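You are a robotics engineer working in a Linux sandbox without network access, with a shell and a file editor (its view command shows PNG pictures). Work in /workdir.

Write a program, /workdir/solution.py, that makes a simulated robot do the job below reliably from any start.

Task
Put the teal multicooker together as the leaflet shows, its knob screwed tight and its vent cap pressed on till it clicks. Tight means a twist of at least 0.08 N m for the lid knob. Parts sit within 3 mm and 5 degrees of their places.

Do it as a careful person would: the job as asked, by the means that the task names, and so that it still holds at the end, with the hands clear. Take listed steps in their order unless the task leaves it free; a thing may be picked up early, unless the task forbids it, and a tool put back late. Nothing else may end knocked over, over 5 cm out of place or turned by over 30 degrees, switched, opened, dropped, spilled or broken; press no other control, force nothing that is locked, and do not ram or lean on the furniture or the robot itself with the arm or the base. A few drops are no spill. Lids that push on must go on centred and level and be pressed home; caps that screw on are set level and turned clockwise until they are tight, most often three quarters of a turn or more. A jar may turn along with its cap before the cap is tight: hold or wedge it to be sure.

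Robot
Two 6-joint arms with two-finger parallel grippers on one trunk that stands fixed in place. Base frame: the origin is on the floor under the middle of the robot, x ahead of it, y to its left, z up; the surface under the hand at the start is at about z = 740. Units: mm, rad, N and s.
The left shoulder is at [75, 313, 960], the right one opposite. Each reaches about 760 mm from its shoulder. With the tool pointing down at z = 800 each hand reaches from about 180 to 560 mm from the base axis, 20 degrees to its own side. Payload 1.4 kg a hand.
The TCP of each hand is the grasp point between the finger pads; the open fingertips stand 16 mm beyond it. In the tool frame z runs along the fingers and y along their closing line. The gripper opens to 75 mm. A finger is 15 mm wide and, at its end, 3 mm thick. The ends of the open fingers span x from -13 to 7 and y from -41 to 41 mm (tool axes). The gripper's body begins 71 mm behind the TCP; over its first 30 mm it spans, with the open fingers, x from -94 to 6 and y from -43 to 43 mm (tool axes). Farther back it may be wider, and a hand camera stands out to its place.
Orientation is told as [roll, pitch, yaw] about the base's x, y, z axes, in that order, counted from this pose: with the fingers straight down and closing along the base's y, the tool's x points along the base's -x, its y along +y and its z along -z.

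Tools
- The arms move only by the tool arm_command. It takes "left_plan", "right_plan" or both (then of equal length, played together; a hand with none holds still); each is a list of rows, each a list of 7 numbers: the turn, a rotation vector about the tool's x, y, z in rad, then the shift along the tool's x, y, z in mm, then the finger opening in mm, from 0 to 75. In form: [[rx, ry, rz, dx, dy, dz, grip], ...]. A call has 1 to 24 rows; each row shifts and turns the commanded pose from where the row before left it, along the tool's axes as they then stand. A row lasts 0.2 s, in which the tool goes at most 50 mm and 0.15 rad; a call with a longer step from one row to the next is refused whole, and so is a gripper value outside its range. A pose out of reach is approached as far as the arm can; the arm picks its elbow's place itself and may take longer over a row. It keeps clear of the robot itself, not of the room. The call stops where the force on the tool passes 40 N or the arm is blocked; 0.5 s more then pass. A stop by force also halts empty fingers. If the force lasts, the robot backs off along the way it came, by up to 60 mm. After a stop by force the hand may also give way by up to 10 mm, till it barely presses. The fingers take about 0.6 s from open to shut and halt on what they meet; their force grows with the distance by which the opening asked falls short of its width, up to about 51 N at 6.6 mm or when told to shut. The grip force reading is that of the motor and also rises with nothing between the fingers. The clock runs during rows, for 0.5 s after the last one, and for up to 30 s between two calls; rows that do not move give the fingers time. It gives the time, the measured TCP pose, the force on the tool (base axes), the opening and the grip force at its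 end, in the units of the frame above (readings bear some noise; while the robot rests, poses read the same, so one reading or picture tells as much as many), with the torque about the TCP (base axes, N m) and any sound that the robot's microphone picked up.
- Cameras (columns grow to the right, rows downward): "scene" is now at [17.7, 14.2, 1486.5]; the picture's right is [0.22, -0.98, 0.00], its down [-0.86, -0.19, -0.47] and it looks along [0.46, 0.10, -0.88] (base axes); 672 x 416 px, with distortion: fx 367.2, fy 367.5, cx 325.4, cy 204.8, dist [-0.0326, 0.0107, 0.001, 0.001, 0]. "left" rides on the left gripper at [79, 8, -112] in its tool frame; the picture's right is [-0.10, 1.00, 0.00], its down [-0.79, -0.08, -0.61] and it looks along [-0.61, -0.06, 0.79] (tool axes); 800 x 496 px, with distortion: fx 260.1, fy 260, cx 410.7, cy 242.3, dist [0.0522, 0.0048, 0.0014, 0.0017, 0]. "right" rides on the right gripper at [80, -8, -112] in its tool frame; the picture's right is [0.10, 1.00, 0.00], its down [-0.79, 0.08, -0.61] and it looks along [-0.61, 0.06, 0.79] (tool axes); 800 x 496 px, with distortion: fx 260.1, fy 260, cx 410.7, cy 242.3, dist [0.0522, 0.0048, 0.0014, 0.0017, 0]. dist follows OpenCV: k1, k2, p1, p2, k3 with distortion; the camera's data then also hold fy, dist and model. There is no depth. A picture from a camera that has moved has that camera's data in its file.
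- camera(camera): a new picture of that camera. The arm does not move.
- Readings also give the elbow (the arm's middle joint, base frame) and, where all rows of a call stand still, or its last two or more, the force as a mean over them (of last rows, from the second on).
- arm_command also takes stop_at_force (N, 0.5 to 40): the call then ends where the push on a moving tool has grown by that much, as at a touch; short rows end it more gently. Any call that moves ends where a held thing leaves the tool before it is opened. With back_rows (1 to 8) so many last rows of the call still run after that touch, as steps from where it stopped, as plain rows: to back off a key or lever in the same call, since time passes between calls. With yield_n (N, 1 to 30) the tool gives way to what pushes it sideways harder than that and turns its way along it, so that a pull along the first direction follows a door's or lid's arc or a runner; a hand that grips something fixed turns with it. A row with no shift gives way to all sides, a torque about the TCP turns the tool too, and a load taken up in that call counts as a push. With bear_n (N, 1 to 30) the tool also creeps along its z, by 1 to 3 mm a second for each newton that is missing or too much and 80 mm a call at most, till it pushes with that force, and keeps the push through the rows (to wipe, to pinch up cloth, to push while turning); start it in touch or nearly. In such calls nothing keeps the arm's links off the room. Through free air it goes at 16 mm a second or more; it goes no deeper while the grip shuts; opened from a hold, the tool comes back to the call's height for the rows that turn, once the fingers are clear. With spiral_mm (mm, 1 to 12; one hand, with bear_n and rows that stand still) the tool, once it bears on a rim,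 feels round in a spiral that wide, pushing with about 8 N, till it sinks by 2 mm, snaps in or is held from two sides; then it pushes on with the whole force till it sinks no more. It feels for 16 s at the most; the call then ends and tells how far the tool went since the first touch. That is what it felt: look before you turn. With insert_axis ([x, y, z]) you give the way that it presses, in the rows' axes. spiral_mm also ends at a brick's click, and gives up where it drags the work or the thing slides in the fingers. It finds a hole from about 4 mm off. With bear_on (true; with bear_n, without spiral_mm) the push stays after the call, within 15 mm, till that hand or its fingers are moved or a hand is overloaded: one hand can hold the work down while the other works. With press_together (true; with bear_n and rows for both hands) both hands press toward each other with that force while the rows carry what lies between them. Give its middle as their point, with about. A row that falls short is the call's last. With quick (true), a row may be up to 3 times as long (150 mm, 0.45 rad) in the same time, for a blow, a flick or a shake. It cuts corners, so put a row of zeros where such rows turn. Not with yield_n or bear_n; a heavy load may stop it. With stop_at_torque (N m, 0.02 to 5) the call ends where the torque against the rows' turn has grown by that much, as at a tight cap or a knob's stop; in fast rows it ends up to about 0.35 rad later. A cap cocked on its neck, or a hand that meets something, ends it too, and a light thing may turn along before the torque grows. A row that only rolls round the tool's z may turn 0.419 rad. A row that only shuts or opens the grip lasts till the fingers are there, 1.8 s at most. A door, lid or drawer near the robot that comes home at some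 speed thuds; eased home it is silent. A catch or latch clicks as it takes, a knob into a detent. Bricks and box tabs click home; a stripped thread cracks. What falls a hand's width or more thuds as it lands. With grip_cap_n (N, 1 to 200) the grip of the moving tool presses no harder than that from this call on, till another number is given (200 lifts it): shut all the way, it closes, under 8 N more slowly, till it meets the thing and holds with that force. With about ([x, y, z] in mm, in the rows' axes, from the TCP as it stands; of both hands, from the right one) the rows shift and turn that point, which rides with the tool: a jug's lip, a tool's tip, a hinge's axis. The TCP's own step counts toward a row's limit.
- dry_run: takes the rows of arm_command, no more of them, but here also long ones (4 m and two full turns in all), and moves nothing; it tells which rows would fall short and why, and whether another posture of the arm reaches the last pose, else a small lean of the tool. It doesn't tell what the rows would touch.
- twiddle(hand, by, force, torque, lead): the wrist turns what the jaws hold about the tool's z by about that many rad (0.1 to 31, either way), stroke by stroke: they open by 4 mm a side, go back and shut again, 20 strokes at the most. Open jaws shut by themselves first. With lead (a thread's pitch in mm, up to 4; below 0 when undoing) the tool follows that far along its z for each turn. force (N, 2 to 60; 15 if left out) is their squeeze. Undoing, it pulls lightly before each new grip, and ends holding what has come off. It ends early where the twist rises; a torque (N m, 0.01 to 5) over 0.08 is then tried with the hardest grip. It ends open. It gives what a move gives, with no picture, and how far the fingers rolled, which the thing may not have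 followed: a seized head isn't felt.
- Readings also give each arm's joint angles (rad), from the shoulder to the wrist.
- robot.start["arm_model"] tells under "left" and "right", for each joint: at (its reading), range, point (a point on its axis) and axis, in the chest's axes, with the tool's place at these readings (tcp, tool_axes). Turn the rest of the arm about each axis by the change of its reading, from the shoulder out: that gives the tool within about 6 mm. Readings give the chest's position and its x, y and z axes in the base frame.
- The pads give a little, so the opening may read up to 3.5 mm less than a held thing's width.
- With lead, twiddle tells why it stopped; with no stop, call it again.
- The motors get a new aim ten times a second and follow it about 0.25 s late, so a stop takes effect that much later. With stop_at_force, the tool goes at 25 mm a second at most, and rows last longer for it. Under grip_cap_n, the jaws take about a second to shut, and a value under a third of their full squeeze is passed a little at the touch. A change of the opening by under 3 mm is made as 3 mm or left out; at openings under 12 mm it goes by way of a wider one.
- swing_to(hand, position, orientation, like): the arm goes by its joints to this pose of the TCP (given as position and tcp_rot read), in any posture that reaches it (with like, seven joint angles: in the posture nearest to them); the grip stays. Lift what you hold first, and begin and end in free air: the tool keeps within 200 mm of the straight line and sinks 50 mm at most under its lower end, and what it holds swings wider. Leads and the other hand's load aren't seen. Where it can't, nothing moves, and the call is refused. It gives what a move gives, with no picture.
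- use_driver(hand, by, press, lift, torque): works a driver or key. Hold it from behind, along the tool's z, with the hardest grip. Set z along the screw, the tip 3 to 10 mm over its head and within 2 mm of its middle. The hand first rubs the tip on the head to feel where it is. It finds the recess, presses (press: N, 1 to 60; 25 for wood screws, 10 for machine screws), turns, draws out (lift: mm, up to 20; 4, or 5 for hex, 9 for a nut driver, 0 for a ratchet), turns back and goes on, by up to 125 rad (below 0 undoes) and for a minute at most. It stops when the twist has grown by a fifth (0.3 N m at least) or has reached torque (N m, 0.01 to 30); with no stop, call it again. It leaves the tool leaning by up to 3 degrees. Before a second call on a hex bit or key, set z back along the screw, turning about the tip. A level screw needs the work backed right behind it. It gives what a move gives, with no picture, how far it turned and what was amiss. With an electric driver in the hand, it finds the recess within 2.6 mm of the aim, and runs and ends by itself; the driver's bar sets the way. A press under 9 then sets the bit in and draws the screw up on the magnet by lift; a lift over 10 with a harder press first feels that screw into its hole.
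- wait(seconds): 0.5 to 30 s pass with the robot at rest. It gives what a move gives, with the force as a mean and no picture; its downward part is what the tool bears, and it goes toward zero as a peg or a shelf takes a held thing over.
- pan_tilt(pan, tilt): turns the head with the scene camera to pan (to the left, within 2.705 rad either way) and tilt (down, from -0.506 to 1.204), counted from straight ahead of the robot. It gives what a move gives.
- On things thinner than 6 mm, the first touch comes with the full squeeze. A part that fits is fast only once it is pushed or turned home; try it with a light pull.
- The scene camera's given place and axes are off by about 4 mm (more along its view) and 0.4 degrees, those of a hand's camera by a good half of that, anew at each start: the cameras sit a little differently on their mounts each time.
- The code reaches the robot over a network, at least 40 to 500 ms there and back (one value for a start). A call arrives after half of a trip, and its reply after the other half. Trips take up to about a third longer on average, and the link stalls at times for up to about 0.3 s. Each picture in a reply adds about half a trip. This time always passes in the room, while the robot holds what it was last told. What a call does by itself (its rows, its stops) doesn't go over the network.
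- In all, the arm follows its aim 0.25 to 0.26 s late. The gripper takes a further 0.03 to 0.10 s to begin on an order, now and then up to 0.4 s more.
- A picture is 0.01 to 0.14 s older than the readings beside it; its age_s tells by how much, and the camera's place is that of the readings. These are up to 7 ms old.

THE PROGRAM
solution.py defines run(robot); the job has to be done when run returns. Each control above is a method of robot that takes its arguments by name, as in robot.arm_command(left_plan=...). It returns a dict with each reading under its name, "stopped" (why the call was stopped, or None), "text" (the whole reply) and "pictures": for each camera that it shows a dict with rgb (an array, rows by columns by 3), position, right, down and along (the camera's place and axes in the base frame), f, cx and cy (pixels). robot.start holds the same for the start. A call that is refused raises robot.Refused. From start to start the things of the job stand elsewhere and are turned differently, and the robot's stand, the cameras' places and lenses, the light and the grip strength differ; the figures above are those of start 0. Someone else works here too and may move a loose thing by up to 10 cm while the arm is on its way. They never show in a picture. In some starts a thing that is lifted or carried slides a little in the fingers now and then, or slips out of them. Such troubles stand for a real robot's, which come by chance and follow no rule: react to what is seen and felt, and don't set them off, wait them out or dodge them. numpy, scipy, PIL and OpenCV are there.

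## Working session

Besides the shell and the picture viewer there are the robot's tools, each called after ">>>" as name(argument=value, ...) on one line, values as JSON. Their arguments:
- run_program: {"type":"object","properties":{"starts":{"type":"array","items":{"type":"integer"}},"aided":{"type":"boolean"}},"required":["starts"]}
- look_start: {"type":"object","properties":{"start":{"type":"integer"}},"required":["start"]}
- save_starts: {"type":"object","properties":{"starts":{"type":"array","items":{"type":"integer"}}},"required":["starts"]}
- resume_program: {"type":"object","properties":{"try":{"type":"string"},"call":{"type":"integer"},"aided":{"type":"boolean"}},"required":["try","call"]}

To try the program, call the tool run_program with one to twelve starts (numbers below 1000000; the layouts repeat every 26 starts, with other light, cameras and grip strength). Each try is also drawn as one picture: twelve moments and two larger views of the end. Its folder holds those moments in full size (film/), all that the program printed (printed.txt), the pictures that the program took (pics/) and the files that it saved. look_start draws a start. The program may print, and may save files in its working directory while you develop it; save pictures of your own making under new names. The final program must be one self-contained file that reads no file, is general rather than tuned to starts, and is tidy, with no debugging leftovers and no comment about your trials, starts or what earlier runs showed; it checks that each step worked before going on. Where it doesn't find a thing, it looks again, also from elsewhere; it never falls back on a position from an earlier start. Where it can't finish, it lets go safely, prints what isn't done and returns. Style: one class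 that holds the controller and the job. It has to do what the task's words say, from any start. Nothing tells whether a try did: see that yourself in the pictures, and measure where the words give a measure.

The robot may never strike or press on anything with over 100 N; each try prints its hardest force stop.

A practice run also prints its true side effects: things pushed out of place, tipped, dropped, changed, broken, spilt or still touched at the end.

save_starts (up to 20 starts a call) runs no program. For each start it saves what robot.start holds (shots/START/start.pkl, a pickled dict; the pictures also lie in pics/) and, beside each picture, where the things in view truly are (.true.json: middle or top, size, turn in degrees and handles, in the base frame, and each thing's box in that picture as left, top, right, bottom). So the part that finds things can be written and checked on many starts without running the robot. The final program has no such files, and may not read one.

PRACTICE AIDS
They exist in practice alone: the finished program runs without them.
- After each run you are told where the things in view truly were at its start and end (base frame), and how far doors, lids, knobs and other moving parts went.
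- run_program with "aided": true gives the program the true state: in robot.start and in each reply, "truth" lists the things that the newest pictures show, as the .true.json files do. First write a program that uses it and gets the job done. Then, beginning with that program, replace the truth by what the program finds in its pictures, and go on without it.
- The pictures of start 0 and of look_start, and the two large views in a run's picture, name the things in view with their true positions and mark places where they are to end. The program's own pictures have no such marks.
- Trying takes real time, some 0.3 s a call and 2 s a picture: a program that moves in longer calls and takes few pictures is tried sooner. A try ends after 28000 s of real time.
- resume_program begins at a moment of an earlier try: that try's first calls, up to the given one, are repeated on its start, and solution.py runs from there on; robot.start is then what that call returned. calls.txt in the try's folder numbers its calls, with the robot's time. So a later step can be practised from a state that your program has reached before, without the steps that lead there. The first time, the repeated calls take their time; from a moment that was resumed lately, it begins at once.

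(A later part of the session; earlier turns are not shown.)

```bash
cd /workdir; cat src/a_head.py
```

```text
"""Puts the mini multicooker together in the order of its leaflet.

Every part is a small solid model. The models are fitted to the edges in the
pictures, and one Kalman filter holds the parts' poses together with the errors
of the arms and cameras, so the arms are calibrated as they work. Grasps and
paths are planned on the same models. Units are mm, rad and N; poses are 4 x 4
matrices, and a part's origin is the middle of its underside.
"""
import itertools
from collections import namedtuple
from functools import partial
from types import SimpleNamespace

import cv2
import numpy as np
from scipy.spatial import ConvexHull
from scipy.spatial.transform import Rotation

HANDS = ("left", "right")
TABLE_Z, TABLE_WIDTH = 740.0, 1045.0
DEG = np.pi / 180
UP = np.array([0.0, 0.0, 1.0])
FINGERS_DOWN = np.diag([-1.0, 1.0, -1.0])


# ------------------------------------------------------------------ poses

def turn(vector):
    """The matrix of a rotation vector, or of each in an array of them."""
    return Rotation.from_rotvec(np.nan_to_num(np.reshape(vector, (-1, 3)))).as_matrix().reshape(np.shape(vector) + (3,))


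def turn_of(matrix):
    return Rotation.from_matrix(matrix).as_rotvec()


def frame(position=(0, 0, 0), axes=np.eye(3)):
    position, axes = np.asarray(position, float), np.asarray(axes, float)
    pose = np.zeros(np.broadcast_shapes(position.shape[:-1], axes.shape[:-2]) + (4, 4))
    pose[..., :3, :3], pose[..., :3, 3], pose[..., 3, 3] = axes, position, 1
    return pose


def upright(position, yaw=0.0):
    return frame(position, turn(np.multiply.outer(yaw, UP)))


def invert(pose):
    return np.linalg.inv(pose)


def carry(pose, points):
    """Points (n x 3) taken through one pose or a stack of poses."""
    return np.asarray(points, float) @ np.swapaxes(pose[..., :3, :3], -1, -2) + pose[..., None, :3, 3]


def twist(six):
    return frame(six[:3], turn(six[3:]))


def twist_of(pose):
    return np.r_[pose[:3, 3], turn_of(pose[:3, :3])]


def adjoint(pose):
    """Takes a twist in the pose's own axes into the frame in which the pose is told."""
    axes = pose[:3, :3]
    return np.block([[axes, np.cross(pose[:3, 3], axes.T).T], [np.zeros((3, 3)), axes]])


def shifted(pose, by):
    return frame(by) @ pose


def between(start, end, share):
    step = turn_of(start[:3, :3].T @ end[:3, :3])
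    return frame(start[:3, 3] + share * (end[:3, 3] - start[:3, 3]), start[:3, :3] @ turn(share * step))


def along(corners, shares):
    """Points on the line through the corners (rows), from share 0 at the first to 1 at the last."""
    return np.array([np.interp(shares, np.linspace(0, 1, len(corners)), column) for column in corners.T]).T


def yaw_of(pose):
    return np.arctan2(pose[1, 0] - pose[0, 1], pose[0, 0] + pose[1, 1])


def tilt_of(pose):
    return np.arccos(np.clip(pose[2, 2], -1, 1))


def wrap(angle, period=2 * np.pi):
    return (angle + period / 2) % period - period / 2


def norm(vectors):
    return np.linalg.norm(vectors, axis=-1)


# ----------------------------------------------------------------- solids

WOOD, TEAL, RED, BLACK, WHITE, STEEL, GREY, SHADE, ROBOT = range(9)
COLOURS = np.array([[217, 184, 128], [80, 145, 128], [160, 45, 30], [35, 34, 32], [205, 195, 175],
                    [170, 163, 150], [92, 84, 72], [108, 102, 94], [35, 34, 32]], float)


def lathe(*profile, x=0.0):
    """A turned solid about an upright axis; each (r, z, colour) starts a stretch of its profile."""
    return [("cone", x, *a[:2], *b[:2], a[2]) for a, b in zip(profile, profile[1:])]


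def hull(corners, colour, lines=()):
    planes = np.unique(ConvexHull(corners).equations.round(6), axis=0)
    return [("hull", planes, colour, np.array(corners, float), list(lines))]


def prism(outline, low, high, colour, axis=0):
    """A convex outline, drawn out along an axis."""
    ends = [[np.insert(np.array(corner, float), axis, level) for corner in outline] for level in (low, high)]
    lines = [(end[i - 1], end[i]) for end in ends for i in range(len(outline))]
    return hull(ends[0] + ends[1], colour, lines + (list(zip(*ends)) if len(outline) <= 8 else []))


def box(x0, x1, y0, y1, z0, z1, colour):
    return prism([(y0, z0), (y1, z0), (y1, z1), (y0, z1)], x0, x1, colour)


def solid(pieces):
    cones = np.array([p[1:] for p in pieces if p[0] == "cone"], float).reshape(-1, 6)
    hulls = [p[1:] for p in pieces if p[0] == "hull"]
    rings = np.unique(np.vstack([cones[:, :3], cones[:, [0, 3, 4]]]), axis=0)
    around = np.arange(24) * 15 * DEG
    corners = np.vstack([h[2] for h in hulls] + [
        np.c_[x + r * np.cos(around), r * np.sin(around), np.full(24, z)] for x, r, z in rings])
    middle = (corners.min(0) + corners.max(0)) / 2
    return SimpleNamespace(
        cones=cones, hulls=[h[:2] for h in hulls], rings=rings[rings[:, 1] > 0], corners=corners,
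        lines=np.array([line for h in hulls for line in h[3]], float).reshape(-1, 2, 3),
        middle=middle, size=norm(corners - middle).max() + 1, height=corners[:, 2].max(), inner=None)


def laid(shape, level, tilt=90):
    """The solid on its side, its top toward +x and the origin under this level of it."""
    pose = frame(axes=turn((0, tilt * DEG, 0))) @ frame((0, 0, -level))
    pose[2, 3] -= carry(pose, shape.corners)[:, 2].min()
    corners = carry(pose, shape.corners)
    return SimpleNamespace(inner=shape, pose=pose, corners=corners, middle=carry(pose, [shape.middle])[0],
                           size=shape.size, height=corners[:, 2].max())


def first_hit(shape, eye, rays):
    """How far each unit ray from the eye runs till it meets the solid, and the colour there."""
    if shape.inner:
        return first_hit(shape.inner, carry(invert(shape.pose), [eye])[0], rays @ shape.pose[:3, :3])
    depth, colour = np.full(len(rays), np.inf), np.full(len(rays), WOOD)
    near = np.flatnonzero(norm(np.cross(rays, shape.middle - eye)) < shape.size)
    if not len(near):
        return depth, colour
    rays, found, colours = rays[near], [], []
    with np.errstate(all="ignore"):
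        x, r0, z0, r1, z1, paint = shape.cones.T
        dr, dz = r1 - r0, z1 - z0
        u, v, w = rays.T[:, :, None]
        lift = dz * r0 + dr * (eye[2] - z0)
        a = dz ** 2 * (u * u + v * v) - (dr * w) ** 2
        b = dz ** 2 * ((eye[0] - x) * u + eye[1] * v) - lift * dr * w
        c = dz ** 2 * ((eye[0] - x) ** 2 + eye[1] ** 2) - lift ** 2
        root = np.sqrt(np.where(dz == 0, 0, b * b - a * c))
        for t in ((-b - root) / a, (-b + root) / a):
            r, z = np.hypot(eye[0] - x + t * u, eye[1] + t * v), eye[2] + t * w
            share = np.where(dz == 0, (r - r0) / dr, (z - z0) / dz)
            found.append(np.where((share >= 0) & (share <= 1) & (t > 0), t, np.inf))
            colours.extend(paint)
        for planes, paint in shape.hulls:
            slope = rays @ planes[:, :3].T
            t = -(planes[:, :3] @ eye + planes[:, 3]) / slope
            enter, leave = np.where(slope < 0, t, 0).max(1), np.where(slope >= 0, t, np.inf).min(1)
            found.append(np.where((enter < leave) & (enter > 0), enter, np.inf)[:, None])
            colours.append(paint)
    found = np.hstack(found)
    depth[near], colour[near] = found.min(1), np.array(colours)[found.argmin(1)]
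    return depth, colour


def distance_to(shape, points):
    """Distance of points from the solid's surface."""
    if shape.inner:
        return distance_to(shape.inner, carry(invert(shape.pose), points))
    x, r0, z0, r1, z1, _ = shape.cones.T
    r = np.hypot(points[..., :1] - x, points[..., 1:2]) - r0
    z = points[..., 2:] - z0
    share = np.clip((r * (r1 - r0) + z * (z1 - z0)) / ((r1 - r0) ** 2 + (z1 - z0) ** 2), 0, 1)
    gap = np.hypot(r - share * (r1 - r0), z - share * (z1 - z0)).min(-1, initial=np.inf)
    for planes, _ in shape.hulls:
        over = points @ planes[:, :3].T + planes[:, 3]
        gap = np.minimum(gap, norm(np.maximum(over, 0)) if len(planes) == 6 else over.max(-1))
    return gap


def outline_points(shape, eye, spacing):
    """Points, with their directions, on all that may show as an edge from the eye."""
    if shape.inner:
        points, directions = outline_points(shape.inner, carry(invert(shape.pose), [eye])[0], spacing)
        return carry(shape.pose, points), directions @ shape.pose[:3, :3].T
    points, directions, lines = [], [], list(shape.lines)
    for x, r, z in shape.rings:
        count = int(np.clip(2 * np.pi * r / spacing, 10, 90))
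        angle = np.arctan2(eye[1], eye[0] - x) + np.arange(count) * 2 * np.pi / count
        points.append(np.c_[x + r * np.cos(angle), r * np.sin(angle), np.full(count, z)])
        directions.append(np.c_[-np.sin(angle), np.cos(angle), np.zeros(count)])
    for x, r0, z0, r1, z1, _ in shape.cones:
        if abs(z1 - z0) > max(4, abs(r1 - r0)):
            grazing = (r0 + (r1 - r0) * (eye[2] - z0) / (z1 - z0)) / np.hypot(eye[0] - x, eye[1])
            for side in (-1, 1) if abs(grazing) < 1 else ():
                angle = np.arctan2(eye[1], eye[0] - x) + side * np.arccos(grazing)
                lines.append(np.array([[x + r * np.cos(angle), r * np.sin(angle), z]
                                       for r, z in ((r0, z0), (r1, z1))]))
    for start, end in lines:
        length = norm(end - start)
        count = int(min(length / spacing + 0.7, 16))
        points.append(start + np.outer((np.arange(count) + 0.5) / max(count, 1), end - start))
        directions.append(np.tile((end - start) / length, (count, 1)))
    return np.vstack(points), np.vstack(directions)


HOLDER_X, HOLDER_TOP, VENT_X, VENT_TOP = 104.0, 60.0, 43.1, 28.7
BLADE = [(8.5, 74), (19, 91), (22.3, 101), (22, 111), (20, 123), (16, 130), (9, 134.3)]
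CUP = np.array([(1, -0.85), (1, 0.85), (0.85, 1), (-0.85, 1), (-1, 0.85), (-1, -0.85), (-0.85, -1), (0.85, -1)])
LID = lathe((0, 0, STEEL), (61, 0, STEEL), (61, 7, STEEL), (69, 7, STEEL), (69, 9.6, STEEL), (42, 16, STEEL),
            (11, 18, BLACK), (11, 34, BLACK), (2.9, 34, STEEL), (2.9, 46, STEEL), (0, 46))
CAP = [(0, 0, RED), (10, 0, RED), (10, 16, RED), (8.5, 17.7, RED), (0, 17.7, RED)]
KNOB = [(0, 0, BLACK), (11, 0, BLACK), (11, 16, BLACK), (16.7, 16, BLACK), (16.7, 26.4, BLACK), (14.1, 29.9, BLACK),
        (0, 29.9, BLACK)]
CAP_ON_LID = lathe(*[(r, z + 18, colour) for r, z, colour in CAP], x=VENT_X)
KNOB_ON_LID = lathe(*[(r, z + 34, colour) for r, z, colour in KNOB[1:]])
SHAPES = {
    "cooker": solid(
        lathe((79.8, 4, TEAL), (79.8, 102.7, TEAL), (77.7, 104.8, TEAL), (66.6, 104.8, TEAL), (66.6, 101.2, STEEL),
              (66.6, 38, STEEL), (0, 38))
        + box(-125, -77, -21, 21, 30, HOLDER_TOP, WHITE) + box(77, 125, -21, 21, 30, HOLDER_TOP, WHITE)
        + box(-HOLDER_X - 15.9, -HOLDER_X + 15.9, -15.9, 15.9, HOLDER_TOP - 0.1, HOLDER_TOP + 0.1, SHADE)
        + lathe((14, HOLDER_TOP + 0.1, SHADE), (0, HOLDER_TOP + 0.1), x=HOLDER_X)
        + box(-27.5, 27.5, -85, -74, 22, 62, WHITE)),
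    "pot": solid(lathe((0, 0, BLACK), (64, 0, BLACK), (65.5, 3, BLACK), (65.5, 85, BLACK), (62.2, 85, BLACK),
                       (62.2, 4, BLACK), (0, 4))),
    "rack": solid(lathe((0, 9, STEEL), (57.6, 9, STEEL), (57.6, 11.4, STEEL), (7.9, 11.4, BLACK),
                        (7.9, 49, BLACK), (0, 49))),
    "basket": solid(lathe((0, 0, WHITE), (56, 0, WHITE), (60, 17, WHITE), (67, 18, WHITE), (67, 46, WHITE),
                          (62.5, 46, WHITE), (62.5, 22, WHITE), (53, 4, WHITE), (0, 4))),
    "lid": solid(LID + lathe((4.6, 15, GREY), (4.6, VENT_TOP - 1, STEEL), (2.6, VENT_TOP, BLACK), (0, VENT_TOP),
                             x=VENT_X)),
    "cap": solid(lathe(*CAP)),
    "knob": solid(lathe(*KNOB)),
    "cup": solid(prism(14.9 * CUP, 0, 52, GREY, axis=2) + prism(13.1 * CUP, 51.9, 52.1, BLACK, axis=2)),
    "paddle": solid(lathe((0, 0, WHITE), (12.9, 0, WHITE), (12.9, 21, WHITE), (8.3, 74, WHITE), (0, 74))
                    + prism(BLADE + [(-y, z) for y, z in reversed(BLADE)], -1.7, 1.7, WHITE)),
}
# The lid once each of these has become a part of it.
LID_WITH = {"cap": solid(LID + CAP_ON_LID), "knob": solid(LID[:-3] + CAP_ON_LID + KNOB_ON_LID)}
# The parts that may fall over, as they then lie.
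LYING = {"cap": laid(SHAPES["cap"], 14), "knob": laid(SHAPES["knob"], 21), "cup": laid(SHAPES["cup"], 34),
         "paddle": laid(SHAPES["paddle"], 50, 94)}
# The turn after which a part looks the same again; 0 for a round one.
PERIODS = {"cooker": 360 * DEG, "lid": 360 * DEG, "cup": 90 * DEG, "paddle": 180 * DEG}

# The finger on the tool's +y side, with its pad at y = 0: sections (z, back edge, thickness), the solid
# between them, and the two edges of it that the hand camera sees.
SECTIONS = [(16.5, -8, 2.6), (-12, -28, 8.5), (-40, -60, 22), (-70, -92, 27)]
FINGER = solid([piece for pair in zip(SECTIONS, SECTIONS[1:]) for piece in hull(
    [(x, y, z) for z, back, thick in pair for x in (7.5, back) for y in (-0.3, thick)], ROBOT)])
FINGER_EDGES = [((6.5, 2.9, 12), (6.5, 7.1, -10)), ((-10.5, 0.4, 12), (-29.7, 0.4, -16))]
RAIL = solid(box(-92, 9, -62, 62, -95, -60, ROBOT))

# How a part is held: the pads' middle at this distance from its axis and height, the width between the
# fingers, their opening around it, the hand's headings in the part's frame and its best tilt (degrees), and a
# surcharge.
Grip = namedtuple("Grip", "radius height width opening headings tilt cost", defaults=(range(0, 360, 15), 10, 0.0))
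GRIPS = {
    "cooker": [Grip(73.5, 84, 13.5, 34)],
    "pot": [Grip(63.8, 78, 3.3, 22)],
    "rack": [Grip(0, 30, 15.4, 34), Grip(0, 41, 15.4, 34, cost=2.0)],
    "basket": [Grip(64.8, 33, 4.5, 22)],
    "lid": [Grip(0, 30, 22, 40)],
    "cap": [Grip(0, 13, 20, 38)],
    "knob": [Grip(0, 23, 33, 52)],
    "cup": [Grip(0, 40, 29.6, 46, (0, 90, 180, 270), 38), Grip(0, 45, 29.6, 46, (0, 90, 180, 270), 38, 2.0)],
    "paddle": [Grip(0, 104, 3.5, 26, (90, 270)), Grip(0, 116, 3.5, 26, (90, 270), cost=2.0),
               Grip(0, 112, 3.5, 44, (60, 75, 105, 120, 240, 255, 285, 300), cost=12.0)],
}
LID_BY_KNOB = [Grip(0, 57, 33, 52)]
LYING_GRIPS = {"cap": [Grip(0, 14.5, 20, 44, (0, 180))], "knob": [Grip(0, 18, 33, 56, (0, 180))],
               "cup": [Grip(0, 18, 29.6, 54, (0, 180))], "paddle": [Grip(0, 13.5, 20, 62, (0, 180))]}
PAD = np.array([-1.0, 0.0, 9.0])
WEIGHTS = {"cooker": 9.0, "pot": 1.5, "rack": 0.5, "basket": 0.7, "lid": 1.0}

# The leaflet's parts in their order: the part that each goes on, its place there, its height above that place
# where it meets the rim or pin that takes it, and where it comes to rest if it isn't pressed or screwed.
Seat = namedtuple("Seat", "under place entry proud", defaults=(0.0,))
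SEATS = {
    "pot": Seat("cooker", (0, 0, 39.5), 65.3),
    "rack": Seat("pot", (0, 0, 4.4), 80.6),
    "basket": Seat("pot", (0, 0, 67), 18),
    "lid": Seat("basket", (0, 0, 39), 7),
    "cap": Seat("lid", (VENT_X, 0, 18), 10.7, 1.0),
    "knob": Seat("lid", (0, 0, 34), 12, 4.0),
    "cup": Seat("cooker", (-HOLDER_X, 0, 34.7), 25.3),
    "paddle": Seat("cooker", (HOLDER_X, 0, 34.7), 25.3),
}
KNOB_PITCH = 1.0
KNOB_HEIGHT = sum(SEATS[name].place[2] for name in ("pot", "basket", "lid", "knob"))
```

```bash
cd /workdir; sed -n 1,300p src/b_see.py
```

```text
Setback = RuntimeError


class Assembler:
    """The controller and the job."""

    def __init__(self, robot):
        self.robot = robot
        self.random = np.random.default_rng(0)
        self.bounds = None
        self.gains = {}
        self.heard = ""
        self.searched = False
        self.arms = {hand: self.make_arm(hand, robot.start) for hand in HANDS}
        self.parts = {name: self.make_part(name, 54 + 6 * i + np.arange(6)) for i, name in enumerate(SHAPES)}
        self.start_filter()

    def make_part(self, name, rows):
        """pose is None while the part is lost or merged into the lid, and last is where it was before. aimed tells
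        whether its turn is sure, and enough is the share of its edges that a close look has to show."""
        return SimpleNamespace(
            name=name, rows=rows, shape=SHAPES[name], grips=GRIPS[name], period=PERIODS.get(name, 0.0), pose=None,
            last=None, riders=[], holder=None, dropped=False, lying=False, aimed=False, seated=False, merged=False,
            proud=0.0, play=1.7, enough=0.55,
            failures={key: np.zeros(len(self.TILTS)) for key in itertools.product(HANDS, (False, True))})

    @staticmethod
    def set_stance(part, lying):
        """Gives a part that may fall over the model for standing or for lying."""
        if part.name in LYING:
            part.shape, part.grips = (LYING[part.name], LYING_GRIPS[part.name]) if lying else (SHAPES[part.name], GRIPS[part.name])
            part.lying, part.period = lying, 360 * DEG if lying else PERIODS.get(part.name, 0.0)

    # ------------------------------------------------------------ the arms

    def make_arm(self, hand, start):
        """The arm's dimensions from its model: a turning base, three joints in one plane and a wrist."""
        model, joints = start["arm_model"][hand], [0, 1, 3, 4, 5, 6]
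        at, limits, points, axes = (np.array(model[key], float)[joints] for key in ("at", "range", "point", "axis"))
        points = points + start["chest position"]
        tool = frame(np.add(model["tcp"], start["chest position"]),
                     Rotation.from_matrix(np.transpose(model["tool_axes"])).as_matrix())
        heading = np.arctan2(-axes[1, 0], axes[1, 1])
        plane = upright(points[0], heading)
        flat = carry(invert(plane), points)
        along = (points[5] - points[4]) @ axes[4]
        wrist = points[4] + along * axes[4]
        links = np.diff(np.vstack([flat[1:4], carry(invert(plane), [wrist])]), axis=0)
        arm = SimpleNamespace(
            hand=hand, rows=24 * HANDS.index(hand) + np.arange(24), base=points[0], shoulder=flat[1] * [1, 0, 1],
            lengths=norm(links), wrist=carry(invert(tool), [wrist])[0], signs=np.ones(6), zeros=np.zeros(6),
            limits=limits, held=None, opening=40.0, bias=np.zeros(6), push=0.0)
        arm.signs[[0, 4, 5]] = np.sign([axes[0, 2], axes[4] @ plane[:3, 0], axes[5] @ tool[:3, 2]])
        arm.zeros = at - self.joints_for(arm, tool)
        self.take_readings(arm, start)
        arm.aim = arm.joints
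        arm.mount = invert(arm.read) @ self.given_pose(start["pictures"][hand])
        return arm

    @staticmethod
    def links_at(arm, joints):
        """The frames at base, shoulder, elbow, forearm's end, wrist and TCP."""
        angles = (joints - arm.zeros) * arm.signs
        steps = [arm.base, arm.shoulder, *np.outer(arm.lengths, UP)]
        poses = [np.eye(4)]
        for k, axis in enumerate((2, 1, 1, 1, 0)):
            poses.append(poses[-1] @ frame(steps[k], turn(np.multiply.outer(angles[..., k], np.eye(3)[axis]))))
        poses.append(poses[-1] @ upright((0, 0, 0), angles[..., 5]) @ frame(-arm.wrist))
        return np.stack(poses[1:], axis=-3)

    @staticmethod
    def joints_for(arm, tool):
        """The joint angles that put the TCP at a pose; NaN where it is out of reach."""
        wrist = carry(tool, [arm.wrist])[..., 0, :] - arm.base
        heading = np.arctan2(wrist[..., 1], wrist[..., 0])
        axes = turn(np.multiply.outer(-heading, UP)) @ tool[..., :3, :3]
        pitch = np.arctan2(axes[..., 0, 2], axes[..., 2, 2]) % (2 * np.pi)
        lean = -np.arcsin(np.clip(axes[..., 1, 2], -1, 1))
        roll = np.arctan2(axes[..., 1, 0], axes[..., 1, 1])
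        upper, fore, last = arm.lengths
        out = np.hypot(wrist[..., 0], wrist[..., 1]) - arm.shoulder[0] - last * np.sin(pitch)
        high = wrist[..., 2] - arm.shoulder[2] - last * np.cos(pitch)
        with np.errstate(invalid="ignore"):
            elbow = np.arccos((out ** 2 + high ** 2 - upper ** 2 - fore ** 2) / (2 * upper * fore))
        shoulder = np.arctan2(out, high) - np.arctan2(fore * np.sin(elbow), upper + fore * np.cos(elbow))
        return np.stack([heading, shoulder, elbow, pitch - shoulder - elbow, lean, roll], -1) * arm.signs + arm.zeros

    def take_readings(self, arm, reply):
        axes = Rotation.from_euler("xyz", reply[arm.hand + "_tcp_rot"]).as_matrix() @ FINGERS_DOWN
        self.set_read_pose(arm, frame(reply[arm.hand + "_position"], axes))
        arm.gap = reply[arm.hand + "_finger_gap"]

    def set_read_pose(self, arm, pose):
        joints = self.joints_for(arm, pose)
        if np.isfinite(joints).all():
            arm.joints = joints
        arm.read = pose

    # ---------------------------------------------------------- the filter
    # Rows of an arm: joint offsets, base error, camera mount error, and a wobble of the hand that is
    # forgotten as the arm moves. Then the scene camera's error, and the error of each part's pose.

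    WOBBLE = np.array([0.6, 0.6, 0.6, 0.003, 0.003, 0.003])
    ARM_ERRORS = np.r_[0.007, 0.008, 0.008, 0.05, 0.035, 0.05, 15, 15, 6, 0.005, 0.005, 0.005,
                       2.5, 2.5, 3.0, 0.004, 0.004, 0.004, WOBBLE]

    def start_filter(self):
        self.errors = np.zeros(54)
        self.cover = np.diag(np.r_[self.ARM_ERRORS, self.ARM_ERRORS, 4, 4, 7, 0.007, 0.007, 0.007,
                                   np.zeros(6 * len(self.parts))] ** 2)
        for arm in self.arms.values():
            arm.seen_at = arm.joints
            slope = self.slope_of(lambda: self.tool(arm), arm.rows)
            self.update(slope, np.diag([1 / 6.0 ** 2] * 3 + [0] * 3), np.zeros(6), np.zeros((6, 6)))

    def doubt_arm(self, arm, share):
        """Takes back some of what was learnt about the arm: so much of its first uncertainty is added."""
        self.cover[arm.rows[:12], arm.rows[:12]] += (share * self.ARM_ERRORS[:12]) ** 2

    def true_links(self, arm, joints):
        error = self.errors[arm.rows]
        links = self.base_error(arm) @ self.links_at(arm, joints + error[:6])
        links[..., 5, :, :] = links[..., 5, :, :] @ twist(error[18:])
        return links

    def base_error(self, arm):
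        return frame(arm.base) @ twist(self.errors[arm.rows[6:12]]) @ frame(-arm.base)

    def tool(self, arm):
        """Where the TCP truly is."""
        return self.true_links(arm, arm.joints)[5]

    def joints_to_reach(self, arm, tool):
        """The joint readings at which the TCP truly is at this pose."""
        error = self.errors[arm.rows]
        return self.joints_for(arm, invert(self.base_error(arm)) @ tool @ invert(twist(error[18:]))) - error[:6]

    def place_of(self, part):
        return self.tool(part.holder) @ part.pose if part.holder else part.pose

    def eye_of(self, view):
        if view.arm is None:
            return view.given @ twist(self.errors[48:54])
        return self.tool(view.arm) @ view.arm.mount @ twist(self.errors[view.arm.rows[12:18]])

    def slope_of(self, pose_now, rows):
        """How a pose changes, in its own axes, with these rows of the errors."""
        slope, back = np.zeros((6, len(self.cover))), invert(pose_now())
        for row in rows:
            self.errors[row] += 1e-4
            slope[:, row] = twist_of(back @ pose_now()) / 1e-4
            self.errors[row] -= 1e-4
        return slope

    def update(self, slope, information, pull, noise):
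        shared = self.cover @ slope.T
        gain = shared @ np.linalg.inv(np.eye(6) + information @ (slope @ shared + noise))
        change = gain @ pull
        self.cover -= gain @ information @ shared.T
        self.cover = (self.cover + self.cover.T) / 2
        self.errors += change[:54]
        for part in self.known_parts():
            part.pose = part.pose @ twist(change[part.rows])

    def known_parts(self):
        return [part for part in self.parts.values() if part.pose is not None]

    def load_of(self, part):
        """The part and all that is seated on it."""
        load = {part.name: part}
        for other in self.known_parts():
            if other.seated and not other.holder and SEATS[other.name].under in load:
                load[other.name] = other
        return list(load.values())

    def allow(self, part, spread):
        """Allows that the part, with all that is on it, has made a move of this covariance."""
        moves = np.zeros((len(self.cover), 6))
        for other in self.load_of(part):
            moves[other.rows] = adjoint(invert(other.pose) @ part.pose)
            moves[other.rows[5]] *= bool(other.period)
        self.cover += moves @ spread @ moves.T

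    def loosen(self, part, shift, tilt=0.0, yaw=0.0, rise=0.0):
        self.allow(part, np.diag([shift, shift, rise, tilt, tilt, yaw * bool(part.period)]) ** 2)

    def rest(self, part):
        """Takes it as given that the part lies level on its seat."""
        seat = SEATS[part.name]
        under = self.parts[seat.under]
        relative = invert(under.pose) @ part.pose
        wanted = upright(seat.place + part.proud * UP, yaw_of(relative))
        slope = np.zeros((6, len(self.cover)))
        slope[:, part.rows], slope[:, under.rows] = np.eye(6), -adjoint(invert(relative))
        information = np.diag([1 / 3, 1 / 3, 1 / (0.25 + seat.proud / 4), 1 / 0.003, 1 / 0.003, 0]) ** 2
        self.update(slope, information, information @ twist_of(invert(relative) @ wanted), np.zeros((6, 6)))

    def put(self, part, pose, shift, holder=None, **doubt):
        """Starts the part's estimate anew; a held part's pose is told in the tool's frame."""
        part.pose, part.holder = pose, holder
        self.cover[part.rows, :] = self.cover[:, part.rows] = 0
        self.loosen(part, shift, **doubt)

    def hand_over(self, part, holder):
        """Tells the part's pose from now on in this arm's tool frame, or with None in the base frame."""
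        arm, old = holder or part.holder, part.pose

        def pose_now():
            return (invert(self.tool(arm)) if holder else self.tool(arm)) @ old

        change = np.eye(len(self.cover))
        change[part.rows] += self.slope_of(pose_now, arm.rows)
        self.cover = change @ self.cover @ change.T
        part.pose, part.holder, arm.held = pose_now(), holder, holder and part

    # -------------------------------------------------------- the pictures

    @staticmethod
    def given_pose(picture):
        axes = np.array([picture[key] for key in ("right", "down", "along")], float).T
        return frame(picture["position"], Rotation.from_matrix(axes).as_matrix())

    @staticmethod
    def pixels(view, points):
        """Pixels of points in the camera's frame; far off the picture for those that it cannot see."""
        depth = np.maximum(points[..., 2], 1e-3)
        x, y = points[..., 0] / depth, points[..., 1] / depth
        k1, k2, p1, p2 = view.dist[:4]
        square = np.minimum(x * x + y * y, 4.0)
        scale = 1 + k1 * square + k2 * square ** 2
        bent = np.stack([x * scale + 2 * p1 * x * y + p2 * (square + 2 * x * x),
                         y * scale + 2 * p2 * x * y + p1 * (square + 2 * y * y)], -1)
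        return np.where(square[..., None] < 4, bent * view.focal + view.centre, -1000.0)

    @staticmethod
    def sample(image, pixels):
        flat = pixels.reshape(len(pixels), -1, 2).astype(np.float32)
        return cv2.remap(image, flat, None, cv2.INTER_LINEAR).reshape(pixels.shape[:-1] + image.shape[2:])

    def make_view(self, camera, picture):
        view = SimpleNamespace(
            camera=camera, arm=self.arms.get(camera), given=self.given_pose(picture), dist=picture["dist"],
            focal=np.array([picture["f"], picture["fy"]]), centre=np.array([picture["cx"], picture["cy"]]))
        if view.arm:
            self.set_read_pose(view.arm, view.given @ invert(view.arm.mount))
            self.forget_wobble(view.arm)
        rgb = picture["rgb"].astype(np.float32)
        view.open = self.open_pixels(view, rgb.shape[:2])
        view.rgb = rgb * self.white_balance(view, rgb)
        view.slopes = []
        for blur in (0.7, 2.0):
            smooth = cv2.GaussianBlur(self.opponents(view.rgb), (0, 0), blur)
            view.slopes.append([cv2.Sobel(smooth, -1, *way, scale=(0.5 + 0.7 * blur) / 8) for way in ((1, 0), (0, 1))])
        return view

    @staticmethod
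    def opponents(rgb):
        """Brightness, yellow against blue, and green against red."""
        mix = np.array([[1 / 3, 0.75, -1.1], [1 / 3, 0.75, 1.1], [1 / 3, -1.5, 0]], np.float32)
        return rgb.astype(np.float32) @ mix

    @staticmethod
    def warmth(rgb):
        return (rgb[..., 0] - rgb[..., 2]) / (rgb[..., 0] + rgb[..., 2] + 30)

    def forget_wobble(self, arm):
        kept = 0.97 * np.exp(-np.abs(arm.joints - arm.seen_at).sum() / 0.5)
        rows, arm.seen_at = arm.rows[18:], arm.joints
        self.errors[rows] *= kept
        self.cover[rows, :] *= kept
        self.cover[:, rows] *= kept
        self.cover[rows, rows] += (1 - kept ** 2) * self.WOBBLE ** 2

    def open_pixels(self, view, size):
        """1 where the picture isn't covered by an arm; the camera's own fingers are left to the ray casts."""
        grid = np.stack(np.meshgrid(np.arange(1.5, size[1], 4), np.arange(1.5, size[0], 4)), -1)
        flat = cv2.undistortPoints(((grid - view.centre) / view.focal).reshape(-1, 1, 2), np.eye(3), np.array(view.dist))
        rays = np.c_[flat[:, 0], np.ones(len(flat))]
        rays = rays @ self.eye_of(view)[:3, :3].T / norm(rays)[:, None]
        eye, hidden = self.eye_of(view)[:3, 3], np.zeros(len(rays), bool)
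        for arm in self.arms.values():
            if arm is view.arm:
                tool = self.tool(arm)
                hidden |= np.isfinite(first_hit(RAIL, carry(invert(tool), [eye])[0], rays @ tool[:3, :3])[0])
            else:
                balls, radii = self.balls_of(arm, arm.joints, arm.gap)
                hidden |= (rays @ (balls - eye).T > np.sqrt(np.abs(norm(balls - eye) ** 2 - (radii + 10) ** 2))).any(1)
        mask = 1 - hidden.reshape(grid.shape[:2]).astype(np.float32)
        mask[[0, -1]] = mask[:, [0, -1]] = 0
        return cv2.resize(mask, size[::-1])

    def white_balance(self, view, rgb):
        """Gains that give the bare table its usual colour."""
        x0, y0, y1 = (self.bounds.front, self.bounds.right, self.bounds.left) if self.bounds else (320, -400, 450)
        spots = np.array(list(itertools.product(np.arange(x0 + 15, x0 + 380, 15), np.arange(y0 + 15, y1, 15), [TABLE_Z])))
        eye = self.eye_of(view)
        pixels = self.pixels(view, carry(invert(eye), spots))
        bare = (self.sample(view.open, pixels) > 0.9) & (self.cast(view, spots - eye[:3, 3])[1] == WOOD)
```

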